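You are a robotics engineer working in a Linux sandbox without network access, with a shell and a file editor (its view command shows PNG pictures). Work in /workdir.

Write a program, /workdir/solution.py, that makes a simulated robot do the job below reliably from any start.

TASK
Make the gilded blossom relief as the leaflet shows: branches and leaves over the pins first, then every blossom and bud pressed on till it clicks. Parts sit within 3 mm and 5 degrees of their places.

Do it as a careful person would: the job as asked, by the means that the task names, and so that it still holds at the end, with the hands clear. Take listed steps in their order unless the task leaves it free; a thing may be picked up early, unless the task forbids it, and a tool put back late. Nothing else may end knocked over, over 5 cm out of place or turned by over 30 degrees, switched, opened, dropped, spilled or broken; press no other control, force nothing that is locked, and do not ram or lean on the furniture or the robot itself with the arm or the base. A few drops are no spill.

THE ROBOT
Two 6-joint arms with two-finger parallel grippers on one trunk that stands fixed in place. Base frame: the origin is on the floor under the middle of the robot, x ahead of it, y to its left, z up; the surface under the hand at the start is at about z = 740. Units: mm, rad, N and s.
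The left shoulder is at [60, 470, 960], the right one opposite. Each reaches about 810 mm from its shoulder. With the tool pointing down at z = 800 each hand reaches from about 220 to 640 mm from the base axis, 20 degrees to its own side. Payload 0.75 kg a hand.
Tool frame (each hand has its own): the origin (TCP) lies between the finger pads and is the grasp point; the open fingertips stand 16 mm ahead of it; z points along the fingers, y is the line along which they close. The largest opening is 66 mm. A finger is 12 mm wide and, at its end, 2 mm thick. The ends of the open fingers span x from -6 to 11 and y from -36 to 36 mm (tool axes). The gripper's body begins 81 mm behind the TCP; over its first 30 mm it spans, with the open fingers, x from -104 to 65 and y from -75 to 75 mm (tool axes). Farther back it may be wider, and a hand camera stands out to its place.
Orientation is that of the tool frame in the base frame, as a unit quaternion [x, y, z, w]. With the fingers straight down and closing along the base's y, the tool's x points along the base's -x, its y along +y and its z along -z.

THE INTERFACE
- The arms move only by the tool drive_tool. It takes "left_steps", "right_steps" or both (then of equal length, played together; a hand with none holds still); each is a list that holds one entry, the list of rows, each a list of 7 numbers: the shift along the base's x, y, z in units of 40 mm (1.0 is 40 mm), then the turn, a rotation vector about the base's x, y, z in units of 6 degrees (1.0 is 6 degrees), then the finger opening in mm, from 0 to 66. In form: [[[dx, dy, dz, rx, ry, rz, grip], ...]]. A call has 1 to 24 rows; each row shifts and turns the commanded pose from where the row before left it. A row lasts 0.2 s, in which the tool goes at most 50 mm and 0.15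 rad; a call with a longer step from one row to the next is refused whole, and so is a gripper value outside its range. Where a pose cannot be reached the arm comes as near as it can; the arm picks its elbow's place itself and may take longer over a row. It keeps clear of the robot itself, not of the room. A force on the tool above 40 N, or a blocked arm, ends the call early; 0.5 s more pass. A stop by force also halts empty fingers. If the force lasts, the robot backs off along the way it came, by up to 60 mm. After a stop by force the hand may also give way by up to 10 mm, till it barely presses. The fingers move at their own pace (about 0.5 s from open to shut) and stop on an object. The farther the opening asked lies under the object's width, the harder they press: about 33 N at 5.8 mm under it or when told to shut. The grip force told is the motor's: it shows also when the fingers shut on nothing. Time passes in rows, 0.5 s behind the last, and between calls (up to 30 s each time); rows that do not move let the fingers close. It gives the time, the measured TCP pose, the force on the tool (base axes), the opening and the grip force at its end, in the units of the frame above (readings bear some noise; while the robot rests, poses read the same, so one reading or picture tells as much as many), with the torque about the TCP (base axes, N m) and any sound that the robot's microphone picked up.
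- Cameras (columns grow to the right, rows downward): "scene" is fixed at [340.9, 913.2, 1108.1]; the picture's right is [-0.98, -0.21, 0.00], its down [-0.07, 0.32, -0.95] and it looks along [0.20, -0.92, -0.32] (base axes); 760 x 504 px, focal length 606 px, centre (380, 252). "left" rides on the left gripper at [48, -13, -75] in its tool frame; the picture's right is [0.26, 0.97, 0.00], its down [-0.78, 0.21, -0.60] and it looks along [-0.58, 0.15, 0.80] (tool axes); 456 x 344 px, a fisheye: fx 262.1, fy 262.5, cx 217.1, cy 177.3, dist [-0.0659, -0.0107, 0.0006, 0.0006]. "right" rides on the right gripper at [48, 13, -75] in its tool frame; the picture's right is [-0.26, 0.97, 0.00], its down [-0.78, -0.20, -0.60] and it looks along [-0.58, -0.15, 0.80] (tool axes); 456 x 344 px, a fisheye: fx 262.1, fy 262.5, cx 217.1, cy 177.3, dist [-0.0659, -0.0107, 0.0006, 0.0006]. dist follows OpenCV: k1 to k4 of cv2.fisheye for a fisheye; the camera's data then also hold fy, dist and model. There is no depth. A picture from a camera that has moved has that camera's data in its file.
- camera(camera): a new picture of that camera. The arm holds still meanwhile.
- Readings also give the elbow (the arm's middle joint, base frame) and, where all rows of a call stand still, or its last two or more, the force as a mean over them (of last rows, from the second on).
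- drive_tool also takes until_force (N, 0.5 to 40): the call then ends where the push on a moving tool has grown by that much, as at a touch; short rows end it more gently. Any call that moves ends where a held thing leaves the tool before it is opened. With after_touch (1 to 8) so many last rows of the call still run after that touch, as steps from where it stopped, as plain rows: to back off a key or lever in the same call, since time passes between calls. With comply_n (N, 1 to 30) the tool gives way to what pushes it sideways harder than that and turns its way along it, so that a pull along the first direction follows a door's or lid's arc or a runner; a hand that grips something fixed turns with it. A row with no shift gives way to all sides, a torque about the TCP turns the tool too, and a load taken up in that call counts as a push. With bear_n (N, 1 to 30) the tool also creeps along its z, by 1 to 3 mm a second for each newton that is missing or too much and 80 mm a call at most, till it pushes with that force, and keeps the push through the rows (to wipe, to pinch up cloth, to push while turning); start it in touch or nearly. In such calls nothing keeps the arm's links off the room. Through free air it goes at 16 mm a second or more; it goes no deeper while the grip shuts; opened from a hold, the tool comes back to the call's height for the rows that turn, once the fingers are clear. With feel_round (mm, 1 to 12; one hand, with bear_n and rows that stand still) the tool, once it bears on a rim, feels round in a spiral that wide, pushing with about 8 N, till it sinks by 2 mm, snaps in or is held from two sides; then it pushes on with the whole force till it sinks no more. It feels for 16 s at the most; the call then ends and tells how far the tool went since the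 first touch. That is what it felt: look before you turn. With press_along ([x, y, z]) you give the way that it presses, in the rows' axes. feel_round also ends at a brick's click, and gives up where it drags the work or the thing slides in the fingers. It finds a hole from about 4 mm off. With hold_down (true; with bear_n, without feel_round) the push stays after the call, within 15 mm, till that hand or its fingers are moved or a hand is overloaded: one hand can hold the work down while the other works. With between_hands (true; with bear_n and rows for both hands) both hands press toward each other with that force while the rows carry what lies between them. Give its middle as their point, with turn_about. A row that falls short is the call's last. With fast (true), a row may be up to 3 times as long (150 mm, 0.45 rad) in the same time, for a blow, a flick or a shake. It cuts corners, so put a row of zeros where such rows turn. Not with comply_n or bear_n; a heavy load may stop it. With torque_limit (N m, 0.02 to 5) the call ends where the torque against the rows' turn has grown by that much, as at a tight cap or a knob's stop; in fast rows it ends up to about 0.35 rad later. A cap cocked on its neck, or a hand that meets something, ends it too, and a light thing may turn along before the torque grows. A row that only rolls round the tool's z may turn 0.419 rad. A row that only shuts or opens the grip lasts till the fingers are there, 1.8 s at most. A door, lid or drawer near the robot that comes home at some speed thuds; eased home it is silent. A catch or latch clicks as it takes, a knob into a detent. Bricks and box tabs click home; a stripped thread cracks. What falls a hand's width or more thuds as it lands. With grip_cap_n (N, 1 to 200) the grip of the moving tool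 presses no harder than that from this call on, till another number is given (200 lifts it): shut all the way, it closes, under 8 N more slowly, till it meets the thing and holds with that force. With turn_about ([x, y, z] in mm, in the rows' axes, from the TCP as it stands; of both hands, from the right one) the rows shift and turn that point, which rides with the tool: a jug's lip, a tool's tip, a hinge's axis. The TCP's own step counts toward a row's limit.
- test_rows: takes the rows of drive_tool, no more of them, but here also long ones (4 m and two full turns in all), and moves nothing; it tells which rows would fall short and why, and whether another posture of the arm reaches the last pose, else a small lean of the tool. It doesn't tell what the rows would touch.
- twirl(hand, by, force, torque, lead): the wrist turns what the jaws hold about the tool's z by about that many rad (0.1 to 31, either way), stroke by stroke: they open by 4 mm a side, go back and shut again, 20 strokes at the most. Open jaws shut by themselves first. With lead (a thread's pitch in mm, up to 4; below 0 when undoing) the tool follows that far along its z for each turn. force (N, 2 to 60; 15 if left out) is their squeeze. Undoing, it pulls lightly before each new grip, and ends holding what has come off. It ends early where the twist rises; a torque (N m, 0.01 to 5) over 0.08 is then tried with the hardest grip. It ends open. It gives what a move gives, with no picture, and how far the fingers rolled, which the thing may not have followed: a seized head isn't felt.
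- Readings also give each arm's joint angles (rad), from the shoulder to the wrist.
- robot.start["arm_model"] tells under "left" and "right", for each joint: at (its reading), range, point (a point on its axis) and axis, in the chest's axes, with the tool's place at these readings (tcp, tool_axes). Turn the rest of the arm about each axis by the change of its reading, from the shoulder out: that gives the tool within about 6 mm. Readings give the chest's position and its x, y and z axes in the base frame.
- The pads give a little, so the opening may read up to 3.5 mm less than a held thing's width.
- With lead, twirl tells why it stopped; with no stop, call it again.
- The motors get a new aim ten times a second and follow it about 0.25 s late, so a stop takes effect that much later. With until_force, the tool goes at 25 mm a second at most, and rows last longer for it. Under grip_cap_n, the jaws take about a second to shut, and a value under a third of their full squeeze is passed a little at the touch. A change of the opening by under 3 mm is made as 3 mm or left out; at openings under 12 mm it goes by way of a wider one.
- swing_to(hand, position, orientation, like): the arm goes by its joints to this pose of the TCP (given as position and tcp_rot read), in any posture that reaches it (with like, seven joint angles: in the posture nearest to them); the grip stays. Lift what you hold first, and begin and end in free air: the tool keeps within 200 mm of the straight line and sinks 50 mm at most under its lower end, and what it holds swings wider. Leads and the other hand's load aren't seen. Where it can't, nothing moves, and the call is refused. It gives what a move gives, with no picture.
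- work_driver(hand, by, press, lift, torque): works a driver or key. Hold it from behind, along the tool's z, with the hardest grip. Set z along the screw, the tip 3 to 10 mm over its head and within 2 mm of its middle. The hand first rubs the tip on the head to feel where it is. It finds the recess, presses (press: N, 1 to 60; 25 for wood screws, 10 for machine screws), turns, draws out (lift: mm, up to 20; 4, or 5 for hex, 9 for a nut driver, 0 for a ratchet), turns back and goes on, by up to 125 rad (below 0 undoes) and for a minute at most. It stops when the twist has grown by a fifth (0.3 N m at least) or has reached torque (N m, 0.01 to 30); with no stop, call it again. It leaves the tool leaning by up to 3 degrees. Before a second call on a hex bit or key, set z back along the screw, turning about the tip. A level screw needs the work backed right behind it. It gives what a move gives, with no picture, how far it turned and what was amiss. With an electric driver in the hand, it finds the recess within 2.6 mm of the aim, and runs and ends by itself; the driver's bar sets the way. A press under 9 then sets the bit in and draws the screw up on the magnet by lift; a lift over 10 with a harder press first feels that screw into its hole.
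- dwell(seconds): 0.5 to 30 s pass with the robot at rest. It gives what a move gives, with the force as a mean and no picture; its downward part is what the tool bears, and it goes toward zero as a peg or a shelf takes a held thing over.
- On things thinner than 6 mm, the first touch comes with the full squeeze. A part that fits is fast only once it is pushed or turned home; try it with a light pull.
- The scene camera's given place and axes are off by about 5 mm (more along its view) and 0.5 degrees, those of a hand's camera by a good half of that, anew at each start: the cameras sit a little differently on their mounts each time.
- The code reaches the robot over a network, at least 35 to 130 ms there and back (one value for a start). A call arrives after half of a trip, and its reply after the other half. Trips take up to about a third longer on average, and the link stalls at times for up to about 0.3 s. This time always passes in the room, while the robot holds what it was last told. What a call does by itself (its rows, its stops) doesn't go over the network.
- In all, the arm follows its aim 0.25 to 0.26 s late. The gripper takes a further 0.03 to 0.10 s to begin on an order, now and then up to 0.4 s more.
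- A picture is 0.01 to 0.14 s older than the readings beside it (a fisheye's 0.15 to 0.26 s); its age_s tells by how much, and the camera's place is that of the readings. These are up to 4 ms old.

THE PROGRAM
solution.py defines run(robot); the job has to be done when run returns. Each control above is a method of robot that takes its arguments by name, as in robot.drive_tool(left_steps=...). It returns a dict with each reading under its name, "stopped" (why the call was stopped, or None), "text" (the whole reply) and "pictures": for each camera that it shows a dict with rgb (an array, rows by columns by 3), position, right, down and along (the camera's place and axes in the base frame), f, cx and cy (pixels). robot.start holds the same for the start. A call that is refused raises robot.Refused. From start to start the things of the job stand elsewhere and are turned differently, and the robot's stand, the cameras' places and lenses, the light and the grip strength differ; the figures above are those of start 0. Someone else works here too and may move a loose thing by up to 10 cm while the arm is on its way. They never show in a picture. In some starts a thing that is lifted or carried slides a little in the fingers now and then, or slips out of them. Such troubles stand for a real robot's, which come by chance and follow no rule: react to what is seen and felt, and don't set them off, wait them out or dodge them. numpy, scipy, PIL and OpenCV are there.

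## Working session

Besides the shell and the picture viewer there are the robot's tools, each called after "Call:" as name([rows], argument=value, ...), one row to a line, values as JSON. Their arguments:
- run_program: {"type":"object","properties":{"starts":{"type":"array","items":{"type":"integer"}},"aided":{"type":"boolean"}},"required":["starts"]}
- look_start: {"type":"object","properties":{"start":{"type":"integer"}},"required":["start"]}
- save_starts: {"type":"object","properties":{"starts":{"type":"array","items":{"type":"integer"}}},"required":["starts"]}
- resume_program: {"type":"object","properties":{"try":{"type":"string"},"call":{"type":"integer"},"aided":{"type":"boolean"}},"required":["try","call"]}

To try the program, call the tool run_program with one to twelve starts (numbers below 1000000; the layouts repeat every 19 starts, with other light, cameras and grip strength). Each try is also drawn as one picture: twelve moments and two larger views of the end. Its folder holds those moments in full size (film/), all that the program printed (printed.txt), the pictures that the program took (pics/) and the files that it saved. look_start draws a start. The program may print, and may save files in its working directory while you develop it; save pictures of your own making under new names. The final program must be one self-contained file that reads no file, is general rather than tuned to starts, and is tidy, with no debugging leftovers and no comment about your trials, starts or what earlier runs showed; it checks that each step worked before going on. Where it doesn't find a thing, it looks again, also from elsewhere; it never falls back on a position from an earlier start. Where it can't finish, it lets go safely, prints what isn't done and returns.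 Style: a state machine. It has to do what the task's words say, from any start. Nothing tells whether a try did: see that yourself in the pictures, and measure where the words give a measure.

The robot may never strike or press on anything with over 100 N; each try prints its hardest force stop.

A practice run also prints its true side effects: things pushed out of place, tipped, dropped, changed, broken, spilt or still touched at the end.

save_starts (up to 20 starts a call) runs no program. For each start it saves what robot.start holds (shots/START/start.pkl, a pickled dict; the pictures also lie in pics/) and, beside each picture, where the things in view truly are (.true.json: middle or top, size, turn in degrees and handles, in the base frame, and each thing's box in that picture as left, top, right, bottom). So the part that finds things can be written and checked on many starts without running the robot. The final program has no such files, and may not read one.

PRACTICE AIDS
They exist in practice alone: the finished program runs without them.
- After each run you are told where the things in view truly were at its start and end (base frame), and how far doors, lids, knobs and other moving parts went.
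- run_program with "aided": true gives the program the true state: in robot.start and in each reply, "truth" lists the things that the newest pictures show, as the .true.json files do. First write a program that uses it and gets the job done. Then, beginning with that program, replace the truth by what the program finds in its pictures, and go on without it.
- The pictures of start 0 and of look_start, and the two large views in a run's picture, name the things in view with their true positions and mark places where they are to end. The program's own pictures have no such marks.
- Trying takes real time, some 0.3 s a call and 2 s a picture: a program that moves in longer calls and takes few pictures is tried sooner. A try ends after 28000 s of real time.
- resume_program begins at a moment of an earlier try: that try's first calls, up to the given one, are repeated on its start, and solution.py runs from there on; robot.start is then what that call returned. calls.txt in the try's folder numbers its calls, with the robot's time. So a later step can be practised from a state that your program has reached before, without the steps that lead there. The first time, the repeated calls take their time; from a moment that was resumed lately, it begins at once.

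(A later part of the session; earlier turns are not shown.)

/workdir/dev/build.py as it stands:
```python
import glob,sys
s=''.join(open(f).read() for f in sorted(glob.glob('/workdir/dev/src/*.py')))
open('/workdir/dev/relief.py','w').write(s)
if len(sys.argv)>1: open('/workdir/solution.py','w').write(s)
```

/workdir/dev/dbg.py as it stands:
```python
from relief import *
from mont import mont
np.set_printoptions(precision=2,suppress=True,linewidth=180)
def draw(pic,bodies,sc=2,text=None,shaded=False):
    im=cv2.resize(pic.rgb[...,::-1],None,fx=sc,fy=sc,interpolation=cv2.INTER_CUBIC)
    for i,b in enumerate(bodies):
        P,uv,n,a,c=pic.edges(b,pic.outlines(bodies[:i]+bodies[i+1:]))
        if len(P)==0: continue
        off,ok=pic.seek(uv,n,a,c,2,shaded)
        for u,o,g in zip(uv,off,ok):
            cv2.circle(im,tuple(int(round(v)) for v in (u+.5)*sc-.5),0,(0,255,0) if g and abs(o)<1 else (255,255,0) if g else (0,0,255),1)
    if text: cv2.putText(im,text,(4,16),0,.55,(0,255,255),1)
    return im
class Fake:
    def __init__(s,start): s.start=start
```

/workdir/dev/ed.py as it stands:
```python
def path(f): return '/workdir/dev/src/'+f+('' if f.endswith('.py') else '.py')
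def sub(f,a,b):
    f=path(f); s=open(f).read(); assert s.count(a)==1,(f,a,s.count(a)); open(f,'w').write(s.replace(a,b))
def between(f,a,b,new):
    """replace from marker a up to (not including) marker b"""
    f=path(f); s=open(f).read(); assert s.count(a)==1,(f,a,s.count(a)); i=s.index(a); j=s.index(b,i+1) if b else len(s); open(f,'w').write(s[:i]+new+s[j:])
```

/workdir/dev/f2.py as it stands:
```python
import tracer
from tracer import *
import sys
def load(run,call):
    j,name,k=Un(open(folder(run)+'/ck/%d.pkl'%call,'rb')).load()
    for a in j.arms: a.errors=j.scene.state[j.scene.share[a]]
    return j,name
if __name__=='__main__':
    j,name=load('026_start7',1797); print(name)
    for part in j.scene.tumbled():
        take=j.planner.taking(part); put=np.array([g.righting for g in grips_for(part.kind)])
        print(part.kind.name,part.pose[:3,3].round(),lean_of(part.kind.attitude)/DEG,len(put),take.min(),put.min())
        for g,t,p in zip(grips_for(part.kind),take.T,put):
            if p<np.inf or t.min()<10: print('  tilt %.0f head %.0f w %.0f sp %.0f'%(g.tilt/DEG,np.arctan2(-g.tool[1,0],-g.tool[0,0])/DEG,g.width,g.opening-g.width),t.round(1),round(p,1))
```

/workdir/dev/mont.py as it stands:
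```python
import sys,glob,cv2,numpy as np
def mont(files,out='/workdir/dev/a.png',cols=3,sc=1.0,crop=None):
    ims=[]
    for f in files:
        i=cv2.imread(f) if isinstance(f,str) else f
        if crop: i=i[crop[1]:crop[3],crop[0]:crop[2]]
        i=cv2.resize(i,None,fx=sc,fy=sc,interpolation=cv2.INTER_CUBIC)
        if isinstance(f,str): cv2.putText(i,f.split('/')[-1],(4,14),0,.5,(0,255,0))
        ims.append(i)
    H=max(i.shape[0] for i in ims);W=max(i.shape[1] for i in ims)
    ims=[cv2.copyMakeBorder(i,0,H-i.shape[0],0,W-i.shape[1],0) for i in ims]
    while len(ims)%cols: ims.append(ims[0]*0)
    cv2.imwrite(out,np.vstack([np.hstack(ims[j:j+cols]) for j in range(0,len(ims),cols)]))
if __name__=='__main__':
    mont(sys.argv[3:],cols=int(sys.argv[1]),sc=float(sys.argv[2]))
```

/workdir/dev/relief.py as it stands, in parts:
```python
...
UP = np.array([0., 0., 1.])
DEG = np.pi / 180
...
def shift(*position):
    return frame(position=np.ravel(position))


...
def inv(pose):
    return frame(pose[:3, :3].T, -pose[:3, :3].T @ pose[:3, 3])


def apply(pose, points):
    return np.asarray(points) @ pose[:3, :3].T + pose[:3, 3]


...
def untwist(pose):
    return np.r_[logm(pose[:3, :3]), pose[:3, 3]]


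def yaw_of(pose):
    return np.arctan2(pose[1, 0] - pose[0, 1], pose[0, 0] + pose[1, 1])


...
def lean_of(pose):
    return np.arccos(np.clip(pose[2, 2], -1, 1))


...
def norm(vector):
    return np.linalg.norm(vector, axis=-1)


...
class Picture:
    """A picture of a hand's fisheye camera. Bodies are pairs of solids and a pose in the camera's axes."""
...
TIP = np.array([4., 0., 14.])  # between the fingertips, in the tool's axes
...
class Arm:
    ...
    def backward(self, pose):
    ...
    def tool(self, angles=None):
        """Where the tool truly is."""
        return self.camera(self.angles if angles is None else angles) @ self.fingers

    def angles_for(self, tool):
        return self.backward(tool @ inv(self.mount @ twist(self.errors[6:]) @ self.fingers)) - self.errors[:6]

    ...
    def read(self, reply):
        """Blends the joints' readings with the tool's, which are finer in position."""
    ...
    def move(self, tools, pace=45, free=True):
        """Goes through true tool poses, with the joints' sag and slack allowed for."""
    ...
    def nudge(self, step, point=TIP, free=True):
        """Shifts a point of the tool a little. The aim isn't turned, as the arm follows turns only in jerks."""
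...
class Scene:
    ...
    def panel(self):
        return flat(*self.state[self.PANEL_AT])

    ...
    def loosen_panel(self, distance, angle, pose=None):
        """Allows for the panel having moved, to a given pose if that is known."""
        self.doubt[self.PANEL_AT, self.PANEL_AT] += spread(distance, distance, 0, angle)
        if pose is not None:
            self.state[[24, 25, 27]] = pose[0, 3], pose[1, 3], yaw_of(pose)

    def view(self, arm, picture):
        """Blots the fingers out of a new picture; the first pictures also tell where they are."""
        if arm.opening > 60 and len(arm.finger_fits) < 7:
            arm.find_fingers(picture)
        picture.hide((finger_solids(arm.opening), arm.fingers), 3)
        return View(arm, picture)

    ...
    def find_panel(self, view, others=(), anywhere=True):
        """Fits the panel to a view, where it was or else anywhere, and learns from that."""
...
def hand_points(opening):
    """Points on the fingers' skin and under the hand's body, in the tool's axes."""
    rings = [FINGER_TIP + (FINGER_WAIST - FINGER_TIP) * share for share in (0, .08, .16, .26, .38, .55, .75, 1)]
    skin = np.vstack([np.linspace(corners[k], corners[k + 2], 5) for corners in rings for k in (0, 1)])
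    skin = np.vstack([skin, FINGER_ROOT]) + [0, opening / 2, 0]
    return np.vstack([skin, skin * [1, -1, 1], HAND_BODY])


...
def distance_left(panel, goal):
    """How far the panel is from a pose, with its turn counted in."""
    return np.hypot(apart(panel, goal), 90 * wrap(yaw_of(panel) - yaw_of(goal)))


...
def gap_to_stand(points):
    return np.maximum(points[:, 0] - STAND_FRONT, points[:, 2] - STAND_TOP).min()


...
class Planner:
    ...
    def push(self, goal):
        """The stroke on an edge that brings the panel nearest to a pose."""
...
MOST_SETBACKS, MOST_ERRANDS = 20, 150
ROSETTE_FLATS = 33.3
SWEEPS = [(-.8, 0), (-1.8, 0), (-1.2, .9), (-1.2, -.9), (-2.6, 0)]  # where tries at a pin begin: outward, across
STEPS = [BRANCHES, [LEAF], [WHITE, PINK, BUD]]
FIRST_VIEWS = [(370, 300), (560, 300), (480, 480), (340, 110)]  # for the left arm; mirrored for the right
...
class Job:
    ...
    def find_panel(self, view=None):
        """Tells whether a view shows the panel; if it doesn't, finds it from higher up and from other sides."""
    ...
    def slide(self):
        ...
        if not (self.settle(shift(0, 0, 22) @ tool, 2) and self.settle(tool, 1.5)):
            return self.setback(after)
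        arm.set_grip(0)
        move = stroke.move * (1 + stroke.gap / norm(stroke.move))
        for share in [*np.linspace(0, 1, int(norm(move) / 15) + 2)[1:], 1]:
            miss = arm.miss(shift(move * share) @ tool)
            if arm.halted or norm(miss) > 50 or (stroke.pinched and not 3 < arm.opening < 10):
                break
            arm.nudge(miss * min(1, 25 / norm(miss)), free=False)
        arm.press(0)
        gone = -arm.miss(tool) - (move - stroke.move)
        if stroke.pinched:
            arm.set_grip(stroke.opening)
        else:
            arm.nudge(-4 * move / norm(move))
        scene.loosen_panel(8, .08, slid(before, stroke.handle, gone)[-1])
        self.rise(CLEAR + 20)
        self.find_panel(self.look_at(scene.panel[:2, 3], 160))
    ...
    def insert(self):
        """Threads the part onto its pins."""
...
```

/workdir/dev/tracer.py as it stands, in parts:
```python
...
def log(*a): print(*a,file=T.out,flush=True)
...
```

```bash
cd /workdir/dev; P=../runs/049_start404/pics; python3 mont.py 4 1 $P/1114_*.png $P/1117_*.png $P/1121_*.png $P/1132_*.png $P/1138_*.png $P/1154_*.png $P/1162_*.png $P/1165_*.png $P/1168_*.png $P/1171_*.png $P/1185_*.png $P/1189_*.png; ls $P | grep png | sort -n | tail -22 | tr '\n' ' '; for n in 1114 1117 1121 1132 1138 1154 1162 1165 1168 1171 1185 1189; do python3 -c "
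import json;d=json.load(open('$P/${n}_right.json'));print($n,d['position'],[round(x,2) for x in d['along']])"; done; grep -n "SLIDE" -A3 ../runs/050_start404/trace.txt | tail -30 | cut -c1-250
```

```text
1077_right.png 1080_right.png 1087_right.png 1091_right.png 1106_right.png 1114_right.png 1117_right.png 1121_right.png 1132_right.png 1138_right.png 1154_right.png 1162_right.png 1165_right.png 1168_right.png 1171_right.png 1185_right.png 1189_right.png 1201_right.png 1204_right.png 1223_right.png 1226_right.png 1242_right.png 1114 [234.4, -26.7, 892.3] [0.41, 0.48, -0.78]
1117 [496.5, -293.5, 882.9] [0.8, 0.09, -0.59]
1121 [509.5, -288.8, 842.8] [0.8, 0.1, -0.59]
1132 [353.9, -54.6, 883.2] [0.66, 0.47, -0.59]
1138 [357.6, -54.9, 856.6] [0.66, 0.47, -0.58]
1154 [356.3, -55.1, 844.5] [0.67, 0.47, -0.58]
1162 [356.2, -54.6, 871.3] [0.67, 0.46, -0.58]
1165 [314.5, -16.0, 970.9] [0.42, 0.51, -0.75]
1168 [314.0, -135.3, 972.5] [0.45, 0.39, -0.8]
1171 [317.2, -66.8, 981.7] [0.42, 0.42, -0.81]
1185 [321.1, -64.7, 981.1] [0.42, 0.42, -0.81]
1189 [320.3, -63.8, 981.3] [0.42, 0.42, -0.81]
54:SLIDE #130 t197 sb0 left [ 25. -55.] [-101 -44 0] from [498.6 35.5 739.7 -83.7] expect [399.2 -11.0] -87 tilt 18
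55-  v29 panel True 0.99 290 [499.0 35.8 739.6 -83.8] [0.1 0.0 -0.2 -0.2 0.7 0.2] 
56-    shut 6.6
57-    [2 1 -6]w7 [11 -6 -6]w7 [10 -3 -3]w7 [10 -4 -3]w7 [10 -5 -4]w7 [11 -6 -4]w7 [9 -6 -6]w7 [10 -5 -5]w7 [2 -0 -7]w7
--
60:SLIDE #152 t230 sb0 left [20.  8.] [-27 -19 0] from [385.9 -13.6 739.6 -85.9] expect [359.9 -32.0] -90 tilt 25
61-  v31 panel True 0.99 337 [386.0 -13.6 739.6 -86.0] [-0.0 -0.1 0.0 0.4 0.1 0.4] 
62-    shut 6.6
63-    [-1 5 2]w7 [1 9 4]w7 [3 11 3]w7 [3 9 1]w7
--
456:SLIDE #1121 t1281 sb0 right [  44.79 -109.1 ] [73 34 0] from [346.6 -44.1 739.5 -86.8] expect [418.9 -9.8] -87 tilt 0
457-  v171 panel True 0.83 1600 [346.1 -43.6 739.5 -86.9] [-0.0 -0.0 -0.0 -0.4 -0.7 -0.2] 
458-    shut 0.0
459-    [-4 -6 2]w0 [-10 -9 4]w0 [-10 -9 4]w0 [-10 -9 4]w0 [-12 -10 7]w0 [-11 -9 6]w0 [-12 -9 6]w0
--
462:SLIDE #1143 t1316 sb0 right [  59.72 -109.1 ] [73 33 0] from [415.4 -19.8 739.5 -87.3] expect [484.4 19.3] -84 tilt 0
463-  v173 panel True 0.86 1637 [415.3 -19.7 739.5 -87.3] [-0.1 -0.1 -0.0 0.5 -0.5 -0.0] 
464-    shut 0.0
465-    [-6 -7 4]w0 [-10 -10 8]w0 [-12 -10 8]w0 [-16 -10 10]w0 [-17 -12 11]w0 [-13 -10 9]w0 [2 7 -1]w0
--
468:SLIDE #1163 t1342 sb0 right [149.3  -54.55] [7 22 0] from [492.3 13.3 739.4 -84.7] expect [498.5 35.9] -85 tilt 0
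469-  v175 panel True 0.91 1723 [492.2 13.4 739.4 -84.8] [-0.1 -0.0 -0.0 0.1 -0.6 -0.0] 
470-    shut 0.0
471-    [-8 -7 4]w0 [-10 -13 6]w0 [-10 -15 7]w0 [-7 -15 7]w0
```

View /workdir/dev/a.png

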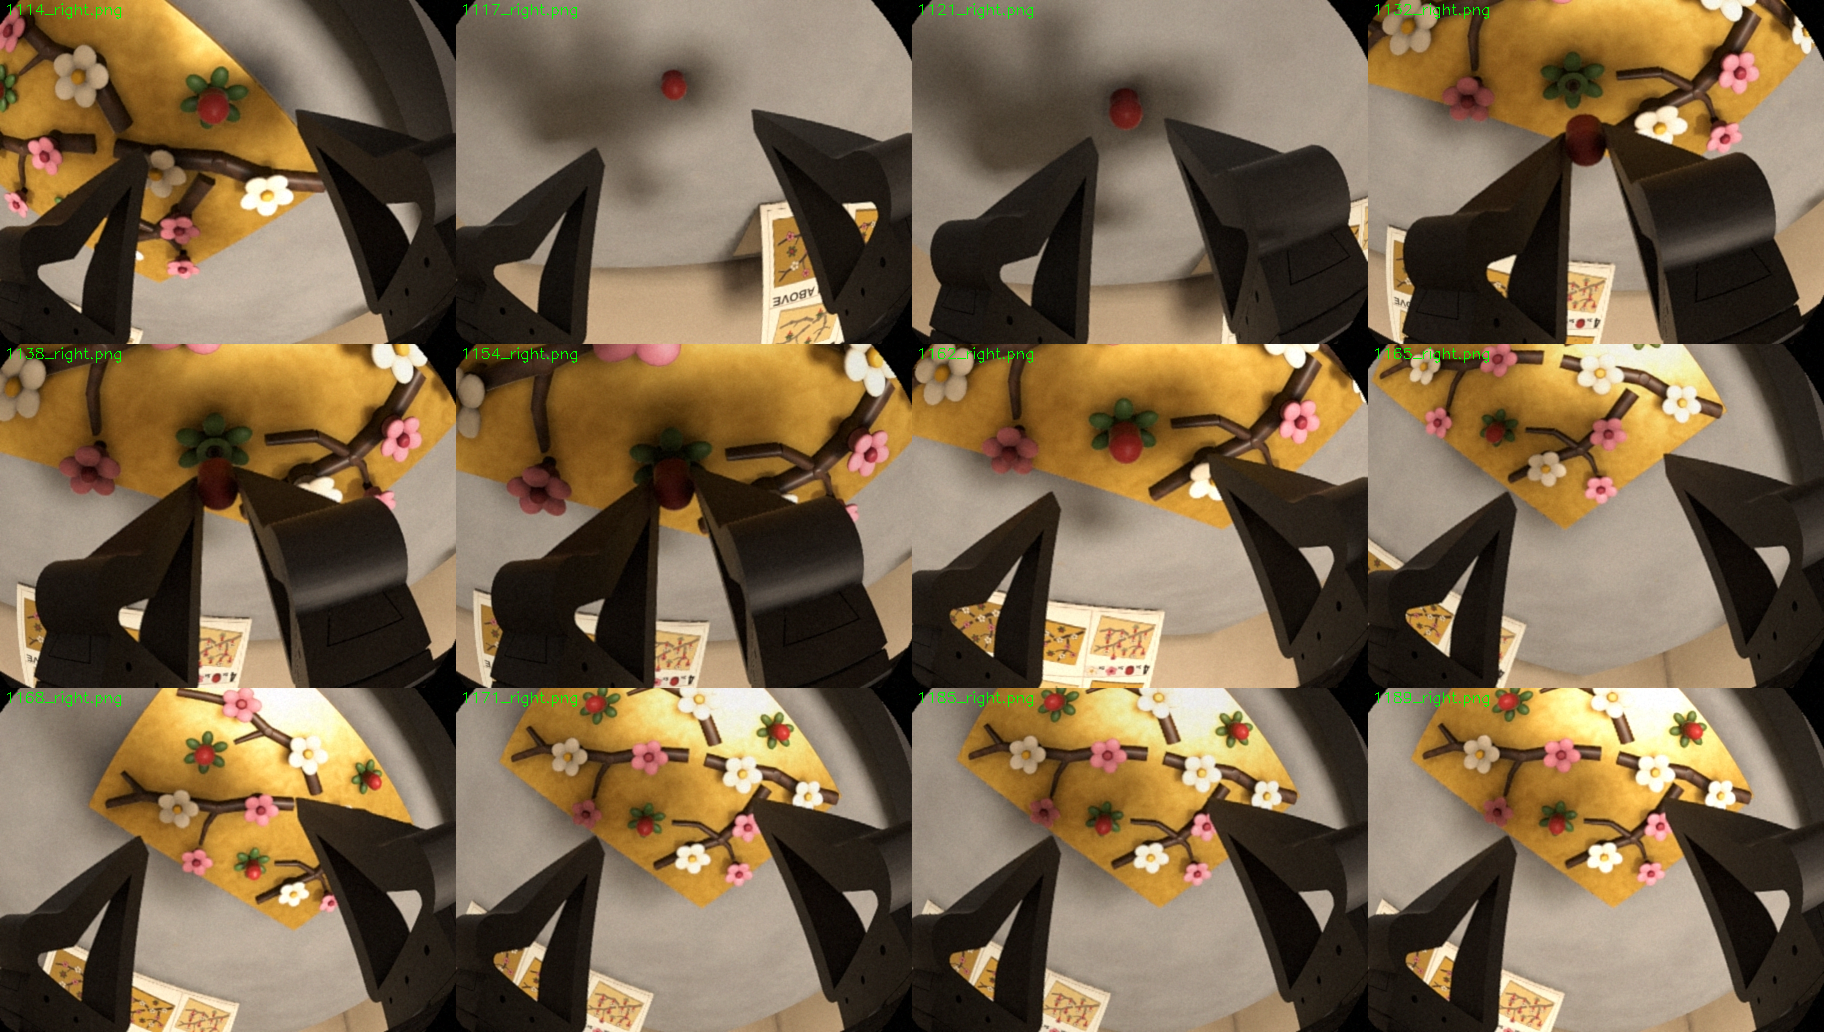

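```bash
cd /workdir/dev; ls ../runs/050_start404/ck | sort -n | tail -4; cat > y2.py <<'E'
from f2 import load
import relief as R,json,cv2
from relief import *
import tracer
j,st=load('050_start404',1121); print(st)
arm=j.arms[1]; sc=j.scene
print('home',j.home[:2,3],yaw_of(j.home)/DEG, 'errors',(arm.errors[:6]/DEG).round(1), 'fingers',untwist(arm.mount@arm.fingers).round(3))
for n in (1171,1185,1189,1201,1204,1223,1226,1242):
    f='../runs/049_start404/pics/%d_right'%n
    d=json.load(open(f+'.json')); d['rgb']=cv2.imread(f+'.png')[...,::-1].copy()
    p=Picture(d); arm.angles=arm.backward(p.told@inv(arm.mount)); arm.opening=66
    v=sc.view(arm,p); sc.loosen_panel(8,.08); ok=sc.find_panel(v)
    print(n,ok,(sc.state[24:]*[1,1,1,57.3]).round(1),'left',round(distance_left(sc.panel,j.home)))
    if n in(1171,1189,1204,1226,1242):
        s=j.planner.push(j.home); tool=sc.panel@s.tool
        print('    ',s.arm.side,s.handle,s.move.round(),'tip',apply(tool,TIP).round(),'tilt',round(180-lean_of(tool)/DEG),'ang',s.arm.angles_for(tool).round(2),s.arm.angles_for(shift(s.move)@tool).round(2),'stand',gap_to_stand(apply(tool,hand_points(0))).round(1),'x axis',tool[:3,0].round(2))
E
python3 y2.py
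```

```text
1121.pkl
1143.pkl
1163.pkl
1180.pkl
plan_push
home [498.97  35.8 ] -83.80734589656477 errors [-0.  -0.1 -0.2 -0.1 -0.   3.8] fingers [-0.   -0.   -0.   -4.05  0.02  3.11]
1171 True [353.3 -30.4 739.5 -91.6] left 160
     right [  59.72 -109.1 ] [75. 28.  0.] tip [226. -87. 753.] tilt 0 ang [ 1.17 -0.82  1.63 -0.    0.77 -1.94] [ 1.05 -0.68  1.34  0.    0.91 -2.06] stand 12.2 x axis [ 1.  -0.1 -0. ]
1185 True [354.9 -28.1 739.5 -91.6] left 158
1189 True [354.6 -28.3 739.5 -91.8] left 158
     right [  59.72 -109.1 ] [75. 27.  0.] tip [227. -84. 753.] tilt 0 ang [ 1.17 -0.81  1.61 -0.    0.77 -1.94] [ 1.05 -0.67  1.33  0.    0.92 -2.06] stand 12.4 x axis [ 0.99 -0.1  -0.  ]
1201 True [360.6 -14.  739.5 -92.1] left 148
1204 True [360.4 -14.5 739.5 -92.1] left 148
     right [  44.79 -109.1 ] [75. 27.  0.] tip [233. -55. 753.] tilt 0 ang [ 1.18 -0.74  1.47 -0.    0.84 -1.92] [ 1.07 -0.59  1.17  0.    1.   -2.03] stand 12.4 x axis [ 0.99 -0.11 -0.  ]
1223 True [428.3  15.  739.5 -86.2] left 74
1226 True [428.3  14.7 739.5 -86.2] left 74
     right [  29.86 -109.1 ] [71. 21.  0.] tip [304. -24. 754.] tilt 10 ang [ 1.06 -0.67  1.34  0.02  0.73 -0.15] [ 0.97 -0.51  1.01  0.04  0.9  -0.26] stand 19.1 x axis [-0.41 -0.89 -0.17]
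1242 True [446.   54.8 739.4 -86.2] left 56
     left [ -44.79 -109.1 ] [ 53. -17.   0.] tip [317.  91. 754.] tilt 10 ang [-0.96 -0.8   1.59 -0.04  0.63  0.05] [-0.89 -0.69  1.37 -0.06  0.74  0.13] stand 27.7 x axis [-0.53  0.83 -0.17]
```

```bash
cd /workdir/dev; cat > y3.py <<'E'
import glob,re,numpy as np
rows=[]
for f in sorted(glob.glob('../runs/0[3-5]*/trace.txt')):
    L=open(f).read().split('\n')
    for i,l in enumerate(L):
        if l.startswith('SLIDE'):
            for m in L[i+1:i+6]:
                if m[:1].isupper(): break
                F=re.findall(r'\[(-?\d+) (-?\d+) (-?\d+)\]w(\d+)',m)
                if F:
                    F=np.array(F,float); rows.append((np.linalg.norm(F[:,:3],axis=1).max(),F[0,3]>2,f.split('/')[2],l[:150],m))
for pin in (0,1):
    r=[x for x in rows if x[1]==pin]; a=np.array([x[0] for x in r]); print('pinched',pin,len(a),np.percentile(a,[10,50,90,97,100]).round())
    for x in sorted(r,key=lambda x:-x[0])[:6 if not pin else 2]: print(round(x[0]),x[2],x[3],'\n',x[4])
E
python3 y3.py; grep -n "PUSH_GAP" src/*
```

```text
pinched 0 126 [16. 22. 26. 29. 35.]
35 038_start78 SLIDE #418 t531 sb0 right [  59.72 -109.1 ] [77 21 0] from [436.5 -33.2 739.9 -96.3] expect [510.8 -5.4] -93 tilt 0 
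     [-8 -11 6]w0 [-12 -12 6]w0 [-13 -9 8]w0 [-16 -9 11]w0 [-19 -11 16]w0 [-20 -12 18]w0 [-22 -15 23]w0
32 047_start74 SLIDE #1369 t1834 sb0 right [  44.79 -109.1 ] [75 28 0] from [434.3 -29.1 740.7 -89.2] expect [508.2 1.3] -88 tilt 10 
     [-4 -6 3]w0 [-12 -13 11]w0 [-15 -11 13]w0 [-15 -8 11]w0 [-19 -11 13]w0 [-22 -14 19]w0 [-21 -12 18]w0
29 037_start64 SLIDE #1219 t1419 sb0 right [  74.65 -109.1 ] [72 34 0] from [417.1 -24.2 739.2 -86.3] expect [480.8 20.3] -81 tilt 0 
     [-8 -10 6]w0 [-14 -15 12]w0 [-12 -10 10]w0 [-16 -12 11]w0 [-12 -10 12]w0 [-17 -14 15]w0 [-18 -17 16]w0
29 037_start66 SLIDE #1190 t1407 sb0 right [  74.65 -109.1 ] [61 27 0] from [440.9 -13.2 740.6 -88.1] expect [495.6 22.1] -83 tilt 0 
     [-6 -8 6]w0 [-11 -12 9]w0 [-15 -13 11]w0 [-17 -16 15]w0 [-18 -16 16]w0 [-12 -9 11]w0 [4 8 -1]w0
29 048_start316 SLIDE #1076 t1292 sb0 right [  59.72 -109.1 ] [77 22 0] from [432.7 -31.0 739.8 -96.0] expect [506.8 -2.8] -93 tilt 0 
     [-6 -8 4]w0 [-12 -13 8]w0 [-14 -10 9]w0 [-17 -9 12]w0 [-15 -8 12]w0 [-17 -10 13]w0 [-20 -13 16]w0
29 032_start49 SLIDE #1371 t1633 sb0 right [  89.58 -109.1 ] [46 14 0] from [502.7 -14.9 740.2 -95.2] expect [542.2 7.3] -91 tilt 0 
     [-9 -9 5]w0 [-16 -14 11]w0 [-20 -14 15]w0 [-12 -7 12]w0 [4 8 2]w0
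pinched 1 109 [12. 15. 17. 18. 25.]
25 037_start66 SLIDE #206 t308 sb1 right [ 25. -55.] [29 9 0] from [331.5 -42.8 740.8 -92.0] expect [360.5 -33.1] -91 tilt 0 
     [-11 -17 14]w7 [-10 -10 5]w7 [-11 -8 4]w7 [-5 -4 -5]w7
19 036_start57 SLIDE #172 t278 sb0 left [-125.   36.] [-5 -31 0] from [369.3 -2.0 739.1 -88.1] expect [362.5 -32.7] -89 tilt 0 
     [-11 13 8]w7 [-6 11 2]w7 [-4 11 2]w7 [-5 8 -3]w7
src/f_plan.py:8:PIN_OPENING, PUSH_GAP = 24, 9
src/f_plan.py:171:        self.opening, self.gap = (PIN_OPENING, 0) if pinched else (0, PUSH_GAP)
src/f_plan.py:447:                start = apply(panel, [*handle, 11]) - (PUSH_GAP + 8) * normal
```

```bash
cd /workdir/dev; python3 - <<'E'
from ed import *
sub('g_job',"""            arm.nudge(miss * min(1, 25 / norm(miss)), free=False)
""","""            # Bearing down on the panel would lock it on the table, so the hand gives way upward.
            arm.nudge(miss * min(1, 25 / norm(miss)) + GIVE * max(arm.force[2] - 3, 0) * UP, free=False)
""")
sub('g_job',"ROSETTE_FLATS = 33.3\n","ROSETTE_FLATS = 33.3\nGIVE = .7  # mm / N\n")
E
python3 build.py; cat > xp.py <<'E'
"""dev only: pull and push the bare panel, with different gives"""
import tracer
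from tracer import *
def setup(j):
    gives=[0,.7,1.2,0,.7]
    def choose():
        return j.put_back
    fin=j.finish
    def finish():
        log('RESULT give',R.GIVE,'left %.0f'%distance_left(j.scene.panel,j.home),'sb',j.setbacks)
        if not gives: return fin
        R.GIVE=gives.pop(0); j.setbacks=0; log('GIVE',R.GIVE); return j.plan_pull
    j.choose=choose; j.finish=finish; R.GIVE=gives.pop(0); j.run()
def run(robot): tracer.run(robot,setup)
E
cat > ../solution.py <<'E'
import sys; sys.path.insert(0,'/workdir/dev')
from xp import run
E
```

```text
(no output)
```

Call:
run_program(starts=[404,78,74,316], aided=true)

```text
start 404: the program crashed; ended at 102 s after 51 calls; force stops 0; side effects: none; picture: runs/051_start404/film.png
truly, at the start (base frame, mm): gilded panel middle [496.0, 37.0, 758.0], turned -83.0 degrees; thick branch middle [438.0, 298.0, 744.0], turned -114.0 degrees; long branch middle [595.0, 317.0, 744.0], turned -124.0 degrees; forked branch middle [489.0, 496.0, 744.0], turned -77.0 degrees; bent branch middle [527.0, 316.0, 744.0], turned -98.0 degrees; leaf rosette middle [669.0, 215.0, 744.0], turned -109.0 degrees; leaf rosette middle [664.0, 294.0, 744.0], turned -79.0 degrees; leaf rosette middle [724.0, 319.0, 744.0], turned -68.0 degrees; white blossom middle [319.0, -79.0, 747.0], turned -103.0 degrees; white blossom middle [511.0, -262.0, 747.0], turned -49.0 degrees; white blossom middle [711.0, -226.0, 747.0], turned -56.0 degrees; white blossom middle [320.0, -296.0, 747.0], turned -24.0 degrees; white blossom middle [649.0, -183.0, 747.0], turned 34.0 degrees; pink blossom middle [416.0, -191.0, 747.0], turned 72.0 degrees; pink blossom middle [515.0, -375.0, 747.0], turned 117.0 degrees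; pink blossom middle [569.0, -198.0, 747.0], turned 123.0 degrees
truly, at the end (base frame, mm): gilded panel middle [496.0, 37.0, 758.0], turned -83.0 degrees; thick branch middle [438.0, 298.0, 744.0], turned -114.0 degrees; long branch middle [595.0, 317.0, 744.0], turned -124.0 degrees; forked branch middle [489.0, 496.0, 744.0], turned -77.0 degrees; bent branch middle [527.0, 316.0, 744.0], turned -98.0 degrees; leaf rosette middle [669.0, 215.0, 744.0], turned -109.0 degrees; leaf rosette middle [664.0, 294.0, 744.0], turned -79.0 degrees; leaf rosette middle [724.0, 319.0, 744.0], turned -68.0 degrees; white blossom middle [319.0, -79.0, 747.0], turned -103.0 degrees; white blossom middle [511.0, -262.0, 747.0], turned -49.0 degrees; white blossom middle [711.0, -226.0, 747.0], turned -56.0 degrees; white blossom middle [320.0, -296.0, 747.0], turned -24.0 degrees; white blossom middle [649.0, -183.0, 747.0], turned 34.0 degrees; pink blossom middle [416.0, -191.0, 747.0], turned 72.0 degrees; pink blossom middle [515.0, -375.0, 747.0], turned 117.0 degrees; pink blossom middle [569.0, -198.0, 747.0], turned 123.0 degrees
calls 51 views 16 clock 102.2 cpu 29 wall 90
Traceback (most recent call last):
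  File "/workdir/dev/xp.py", line 14, in run
    def run(robot): tracer.run(robot,setup)
                    ~~~~~~~~~~^^^^^^^^^^^^^
  File "/workdir/dev/tracer.py", line 120, in run
    (setup or R.Job.run)(T.job)
    ~~~~~~~~~~~~~~~~~~~~^^^^^^^
  File "/workdir/dev/xp.py", line 13, in setup
    j.choose=choose; j.finish=finish; R.GIVE=gives.pop(0); j.run()
                                                           ~~~~~^^
  File "/workdir/dev/relief.py", line 1597, in run
    state = state()
  File "/workdir/dev/tracer.py", line 14, in g
    b=before(s,*a,**k) if before else None
      ~~~~~~^^^^^^^^^^
  File "/workdir/dev/tracer.py", line 26, in b
    def b(j): T.state=name; name in('choose','rake','plan_pull','plan_push','recover','hunt','align','press_home','check') and not os.path.exists('ck/%d.pkl'%T.rec.n) and checkpoint(j,name); e=j.errand; log('%s #%d t%.0f sb%d'%(name.upper(),T.rec.n,T.rec.last['clock'],j.setbacks),*([e.arm.side,e.kind.name,f2(e.part.pose[:3,3],0),'tilt %.0f'%(e.grip.tilt/DEG),'->',e.place or ('upright' if e.spot is None else f2(e.spot[:2,3],0)),*(['lean %.0f w %.0f cost %.1f'%(lean_of(e.part.kind.attitude)/DEG,e.grip.width,e.grip.cost)] if e.part.kind is not e.part.kind.upright else [])] if name=='pick' else [j.stroke.arm.side,j.stroke.handle,f2(j.stroke.move,0),'from',f2(j.scene.state[24:]*[1,1,1,57.3]),'expect',f2(j.stroke.poses[-1][:2,3]),round(yaw_of(j.stroke.poses[-1])/DEG),'tilt %.0f'%(180-lean_of(j.stroke.tool)/DEG)] if name=='slide' else []))
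                                                                                                                                                                           ~~~~~~~~~~^^^^^^^^
  File "/workdir/dev/tracer.py", line 107, in checkpoint
    os.makedirs('ck',exist_ok=True); Pk(open('ck/%d.pkl'%T.rec.n,'wb')).dump((j,name,T.k))
                                     ~~~~~~~~~~~~~~~~~~~~~~~~~~~~~~~~~~~~~~~^^^^^^^^^^^^^^
AttributeError: Can't get local object 'setup.<locals>.choose'

start 78: the program crashed; ended at 104 s after 51 calls; force stops 0; side effects: none; picture: runs/051_start78/film.png
truly, at the start (base frame, mm): gilded panel middle [550.0, 16.0, 758.0], turned -92.0 degrees; thick branch middle [382.0, 278.0, 744.0], turned -149.0 degrees; long branch middle [622.0, 291.0, 744.0], turned -122.0 degrees; forked branch middle [441.0, 474.0, 744.0], turned -100.0 degrees; bent branch middle [510.0, 308.0, 744.0], turned -85.0 degrees; leaf rosette middle [696.0, 215.0, 744.0], turned -89.0 degrees; leaf rosette middle [686.0, 289.0, 744.0], turned -63.0 degrees; leaf rosette middle [680.0, 388.0, 744.0], turned -32.0 degrees; white blossom middle [355.0, -162.0, 747.0], turned -67.0 degrees; white blossom middle [447.0, -190.0, 747.0], turned -29.0 degrees; white blossom middle [502.0, -255.0, 747.0], turned -4.0 degrees; white blossom middle [428.0, -422.0, 747.0], turned -25.0 degrees; white blossom middle [642.0, -221.0, 747.0], turned 20.0 degrees; pink blossom middle [440.0, -249.0, 747.0], turned 65.0 degrees; pink blossom middle [564.0, -309.0, 747.0], turned 107.0 degrees; pink blossom middle [576.0, -219.0, 747.0], turned 109.0 degrees
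truly, at the end (base frame, mm): gilded panel middle [550.0, 16.0, 758.0], turned -92.0 degrees; thick branch middle [382.0, 278.0, 744.0], turned -149.0 degrees; long branch middle [622.0, 291.0, 744.0], turned -122.0 degrees; forked branch middle [441.0, 474.0, 744.0], turned -100.0 degrees; bent branch middle [510.0, 308.0, 744.0], turned -85.0 degrees; leaf rosette middle [696.0, 215.0, 744.0], turned -89.0 degrees; leaf rosette middle [686.0, 289.0, 744.0], turned -63.0 degrees; leaf rosette middle [680.0, 388.0, 744.0], turned -32.0 degrees; white blossom middle [355.0, -162.0, 747.0], turned -67.0 degrees; white blossom middle [447.0, -190.0, 747.0], turned -29.0 degrees; white blossom middle [502.0, -255.0, 747.0], turned -4.0 degrees; white blossom middle [428.0, -422.0, 747.0], turned -25.0 degrees; white blossom middle [642.0, -221.0, 747.0], turned 20.0 degrees; pink blossom middle [440.0, -249.0, 747.0], turned 65.0 degrees; pink blossom middle [564.0, -309.0, 747.0], turned 107.0 degrees; pink blossom middle [576.0, -219.0, 747.0], turned 109.0 degrees
calls 51 views 16 clock 103.8 cpu 27 wall 93
Traceback (most recent call last):
  File "/workdir/dev/xp.py", line 14, in run
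    def run(robot): tracer.run(robot,setup)
                    ~~~~~~~~~~^^^^^^^^^^^^^
  File "/workdir/dev/tracer.py", line 120, in run
    (setup or R.Job.run)(T.job)
    ~~~~~~~~~~~~~~~~~~~~^^^^^^^
  File "/workdir/dev/xp.py", line 13, in setup
    j.choose=choose; j.finish=finish; R.GIVE=gives.pop(0); j.run()
                                                           ~~~~~^^
  File "/workdir/dev/relief.py", line 1597, in run
    state = state()
  File "/workdir/dev/tracer.py", line 14, in g
    b=before(s,*a,**k) if before else None
      ~~~~~~^^^^^^^^^^
  File "/workdir/dev/tracer.py", line 26, in b
    def b(j): T.state=name; name in('choose','rake','plan_pull','plan_push','recover','hunt','align','press_home','check') and not os.path.exists('ck/%d.pkl'%T.rec.n) and checkpoint(j,name); e=j.errand; log('%s #%d t%.0f sb%d'%(name.upper(),T.rec.n,T.rec.last['clock'],j.setbacks),*([e.arm.side,e.kind.name,f2(e.part.pose[:3,3],0),'tilt %.0f'%(e.grip.tilt/DEG),'->',e.place or ('upright' if e.spot is None else f2(e.spot[:2,3],0)),*(['lean %.0f w %.0f cost %.1f'%(lean_of(e.part.kind.attitude)/DEG,e.grip.width,e.grip.cost)] if e.part.kind is not e.part.kind.upright else [])] if name=='pick' else [j.stroke.arm.side,j.stroke.handle,f2(j.stroke.move,0),'from',f2(j.scene.state[24:]*[1,1,1,57.3]),'expect',f2(j.stroke.poses[-1][:2,3]),round(yaw_of(j.stroke.poses[-1])/DEG),'tilt %.0f'%(180-lean_of(j.stroke.tool)/DEG)] if name=='slide' else []))
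                                                                                                                                                                           ~~~~~~~~~~^^^^^^^^
  File "/workdir/dev/tracer.py", line 107, in checkpoint
    os.makedirs('ck',exist_ok=True); Pk(open('ck/%d.pkl'%T.rec.n,'wb')).dump((j,name,T.k))
                                     ~~~~~~~~~~~~~~~~~~~~~~~~~~~~~~~~~~~~~~~^^^^^^^^^^^^^^
AttributeError: Can't get local object 'setup.<locals>.choose'

start 74: the program crashed; ended at 108 s after 51 calls; force stops 0; side effects: none; picture: runs/051_start74/film.png
truly, at the start (base frame, mm): gilded panel middle [554.0, 19.0, 758.0], turned -85.0 degrees; thick branch middle [341.0, 248.0, 744.0], turned -106.0 degrees; long branch middle [613.0, 306.0, 744.0], turned -105.0 degrees; forked branch middle [391.0, 416.0, 744.0], turned -66.0 degrees; bent branch middle [515.0, 296.0, 744.0], turned -94.0 degrees; leaf rosette middle [695.0, 224.0, 744.0], turned -101.0 degrees; leaf rosette middle [713.0, 287.0, 744.0], turned -76.0 degrees; leaf rosette middle [741.0, 372.0, 744.0], turned -53.0 degrees; white blossom middle [400.0, -158.0, 747.0], turned -91.0 degrees; white blossom middle [503.0, -258.0, 747.0], turned -49.0 degrees; white blossom middle [650.0, -295.0, 747.0], turned -58.0 degrees; white blossom middle [416.0, -332.0, 747.0], turned 12.0 degrees; white blossom middle [672.0, -200.0, 747.0], turned 45.0 degrees; pink blossom middle [333.0, -230.0, 747.0], turned 89.0 degrees; pink blossom middle [508.0, -322.0, 747.0], turned 66.0 degrees; pink blossom middle [598.0, -180.0, 747.0], turned 102.0 degrees
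truly, at the end (base frame, mm): gilded panel middle [554.0, 19.0, 758.0], turned -85.0 degrees; thick branch middle [341.0, 248.0, 744.0], turned -106.0 degrees; long branch middle [613.0, 306.0, 744.0], turned -105.0 degrees; forked branch middle [391.0, 416.0, 744.0], turned -66.0 degrees; bent branch middle [515.0, 296.0, 744.0], turned -94.0 degrees; leaf rosette middle [695.0, 224.0, 744.0], turned -101.0 degrees; leaf rosette middle [713.0, 287.0, 744.0], turned -76.0 degrees; leaf rosette middle [741.0, 372.0, 744.0], turned -53.0 degrees; white blossom middle [400.0, -158.0, 747.0], turned -91.0 degrees; white blossom middle [503.0, -258.0, 747.0], turned -49.0 degrees; white blossom middle [650.0, -295.0, 747.0], turned -58.0 degrees; white blossom middle [416.0, -332.0, 747.0], turned 12.0 degrees; white blossom middle [672.0, -200.0, 747.0], turned 45.0 degrees; pink blossom middle [333.0, -230.0, 747.0], turned 89.0 degrees; pink blossom middle [508.0, -322.0, 747.0], turned 66.0 degrees; pink blossom middle [598.0, -180.0, 747.0], turned 102.0 degrees
calls 51 views 16 clock 107.5 cpu 29 wall 93
Traceback (most recent call last):
  File "/workdir/dev/xp.py", line 14, in run
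    def run(robot): tracer.run(robot,setup)
                    ~~~~~~~~~~^^^^^^^^^^^^^
  File "/workdir/dev/tracer.py", line 120, in run
    (setup or R.Job.run)(T.job)
    ~~~~~~~~~~~~~~~~~~~~^^^^^^^
  File "/workdir/dev/xp.py", line 13, in setup
    j.choose=choose; j.finish=finish; R.GIVE=gives.pop(0); j.run()
                                                           ~~~~~^^
  File "/workdir/dev/relief.py", line 1597, in run
    state = state()
  File "/workdir/dev/tracer.py", line 14, in g
    b=before(s,*a,**k) if before else None
      ~~~~~~^^^^^^^^^^
  File "/workdir/dev/tracer.py", line 26, in b
    def b(j): T.state=name; name in('choose','rake','plan_pull','plan_push','recover','hunt','align','press_home','check') and not os.path.exists('ck/%d.pkl'%T.rec.n) and checkpoint(j,name); e=j.errand; log('%s #%d t%.0f sb%d'%(name.upper(),T.rec.n,T.rec.last['clock'],j.setbacks),*([e.arm.side,e.kind.name,f2(e.part.pose[:3,3],0),'tilt %.0f'%(e.grip.tilt/DEG),'->',e.place or ('upright' if e.spot is None else f2(e.spot[:2,3],0)),*(['lean %.0f w %.0f cost %.1f'%(lean_of(e.part.kind.attitude)/DEG,e.grip.width,e.grip.cost)] if e.part.kind is not e.part.kind.upright else [])] if name=='pick' else [j.stroke.arm.side,j.stroke.handle,f2(j.stroke.move,0),'from',f2(j.scene.state[24:]*[1,1,1,57.3]),'expect',f2(j.stroke.poses[-1][:2,3]),round(yaw_of(j.stroke.poses[-1])/DEG),'tilt %.0f'%(180-lean_of(j.stroke.tool)/DEG)] if name=='slide' else []))
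                                                                                                                                                                           ~~~~~~~~~~^^^^^^^^
  File "/workdir/dev/tracer.py", line 107, in checkpoint
    os.makedirs('ck',exist_ok=True); Pk(open('ck/%d.pkl'%T.rec.n,'wb')).dump((j,name,T.k))
                                     ~~~~~~~~~~~~~~~~~~~~~~~~~~~~~~~~~~~~~~~^^^^^^^^^^^^^^
AttributeError: Can't get local object 'setup.<locals>.choose'

start 316: the program crashed; ended at 110 s after 54 calls; force stops 0; side effects: none; picture: runs/051_start316/film.png
truly, at the start (base frame, mm): gilded panel middle [542.0, 21.0, 758.0], turned -92.0 degrees; thick branch middle [396.0, 304.0, 744.0], turned -130.0 degrees; long branch middle [631.0, 309.0, 744.0], turned -115.0 degrees; forked branch middle [594.0, 466.0, 744.0], turned -81.0 degrees; bent branch middle [512.0, 306.0, 744.0], turned -91.0 degrees; leaf rosette middle [699.0, 138.0, 744.0], turned -87.0 degrees; leaf rosette middle [760.0, 298.0, 744.0], turned -42.0 degrees; leaf rosette middle [750.0, 387.0, 744.0], turned -57.0 degrees; white blossom middle [449.0, -211.0, 747.0], turned -91.0 degrees; white blossom middle [388.0, -171.0, 747.0], turned -83.0 degrees; white blossom middle [587.0, -338.0, 747.0], turned -32.0 degrees; white blossom middle [515.0, -382.0, 747.0], turned 5.0 degrees; white blossom middle [642.0, -225.0, 747.0], turned 36.0 degrees; pink blossom middle [444.0, -314.0, 747.0], turned 40.0 degrees; pink blossom middle [461.0, -371.0, 747.0], turned 102.0 degrees; pink blossom middle [571.0, -182.0, 747.0], turned 96.0 degrees
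truly, at the end (base frame, mm): gilded panel middle [542.0, 21.0, 758.0], turned -92.0 degrees; thick branch middle [396.0, 304.0, 744.0], turned -130.0 degrees; long branch middle [631.0, 309.0, 744.0], turned -115.0 degrees; forked branch middle [594.0, 466.0, 744.0], turned -81.0 degrees; bent branch middle [512.0, 306.0, 744.0], turned -91.0 degrees; leaf rosette middle [699.0, 138.0, 744.0], turned -87.0 degrees; leaf rosette middle [760.0, 298.0, 744.0], turned -42.0 degrees; leaf rosette middle [750.0, 387.0, 744.0], turned -57.0 degrees; white blossom middle [449.0, -211.0, 747.0], turned -91.0 degrees; white blossom middle [388.0, -171.0, 747.0], turned -83.0 degrees; white blossom middle [587.0, -338.0, 747.0], turned -32.0 degrees; white blossom middle [515.0, -382.0, 747.0], turned 5.0 degrees; white blossom middle [642.0, -225.0, 747.0], turned 36.0 degrees; pink blossom middle [444.0, -314.0, 747.0], turned 40.0 degrees; pink blossom middle [461.0, -371.0, 747.0], turned 102.0 degrees; pink blossom middle [571.0, -182.0, 747.0], turned 96.0 degrees
calls 54 views 17 clock 109.6 cpu 26 wall 91
Traceback (most recent call last):
  File "/workdir/dev/xp.py", line 14, in run
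    def run(robot): tracer.run(robot,setup)
                    ~~~~~~~~~~^^^^^^^^^^^^^
  File "/workdir/dev/tracer.py", line 120, in run
    (setup or R.Job.run)(T.job)
    ~~~~~~~~~~~~~~~~~~~~^^^^^^^
  File "/workdir/dev/xp.py", line 13, in setup
    j.choose=choose; j.finish=finish; R.GIVE=gives.pop(0); j.run()
                                                           ~~~~~^^
  File "/workdir/dev/relief.py", line 1597, in run
    state = state()
  File "/workdir/dev/tracer.py", line 14, in g
    b=before(s,*a,**k) if before else None
      ~~~~~~^^^^^^^^^^
  File "/workdir/dev/tracer.py", line 26, in b
    def b(j): T.state=name; name in('choose','rake','plan_pull','plan_push','recover','hunt','align','press_home','check') and not os.path.exists('ck/%d.pkl'%T.rec.n) and checkpoint(j,name); e=j.errand; log('%s #%d t%.0f sb%d'%(name.upper(),T.rec.n,T.rec.last['clock'],j.setbacks),*([e.arm.side,e.kind.name,f2(e.part.pose[:3,3],0),'tilt %.0f'%(e.grip.tilt/DEG),'->',e.place or ('upright' if e.spot is None else f2(e.spot[:2,3],0)),*(['lean %.0f w %.0f cost %.1f'%(lean_of(e.part.kind.attitude)/DEG,e.grip.width,e.grip.cost)] if e.part.kind is not e.part.kind.upright else [])] if name=='pick' else [j.stroke.arm.side,j.stroke.handle,f2(j.stroke.move,0),'from',f2(j.scene.state[24:]*[1,1,1,57.3]),'expect',f2(j.stroke.poses[-1][:2,3]),round(yaw_of(j.stroke.poses[-1])/DEG),'tilt %.0f'%(180-lean_of(j.stroke.tool)/DEG)] if name=='slide' else []))
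                                                                                                                                                                           ~~~~~~~~~~^^^^^^^^
  File "/workdir/dev/tracer.py", line 107, in checkpoint
    os.makedirs('ck',exist_ok=True); Pk(open('ck/%d.pkl'%T.rec.n,'wb')).dump((j,name,T.k))
                                     ~~~~~~~~~~~~~~~~~~~~~~~~~~~~~~~~~~~~~~~^^^^^^^^^^^^^^
AttributeError: Can't get local object 'setup.<locals>.choose'
```

```bash
cd /workdir/dev; sed -i 's/^def setup(j):/tracer.checkpoint=lambda *a:None\ndef setup(j):/' xp.py; cat xp.py | head -5; python3 -c "import xp"
```

```text
"""dev only: pull and push the bare panel, with different gives"""
import tracer
from tracer import *
tracer.checkpoint=lambda *a:None
def setup(j):
```

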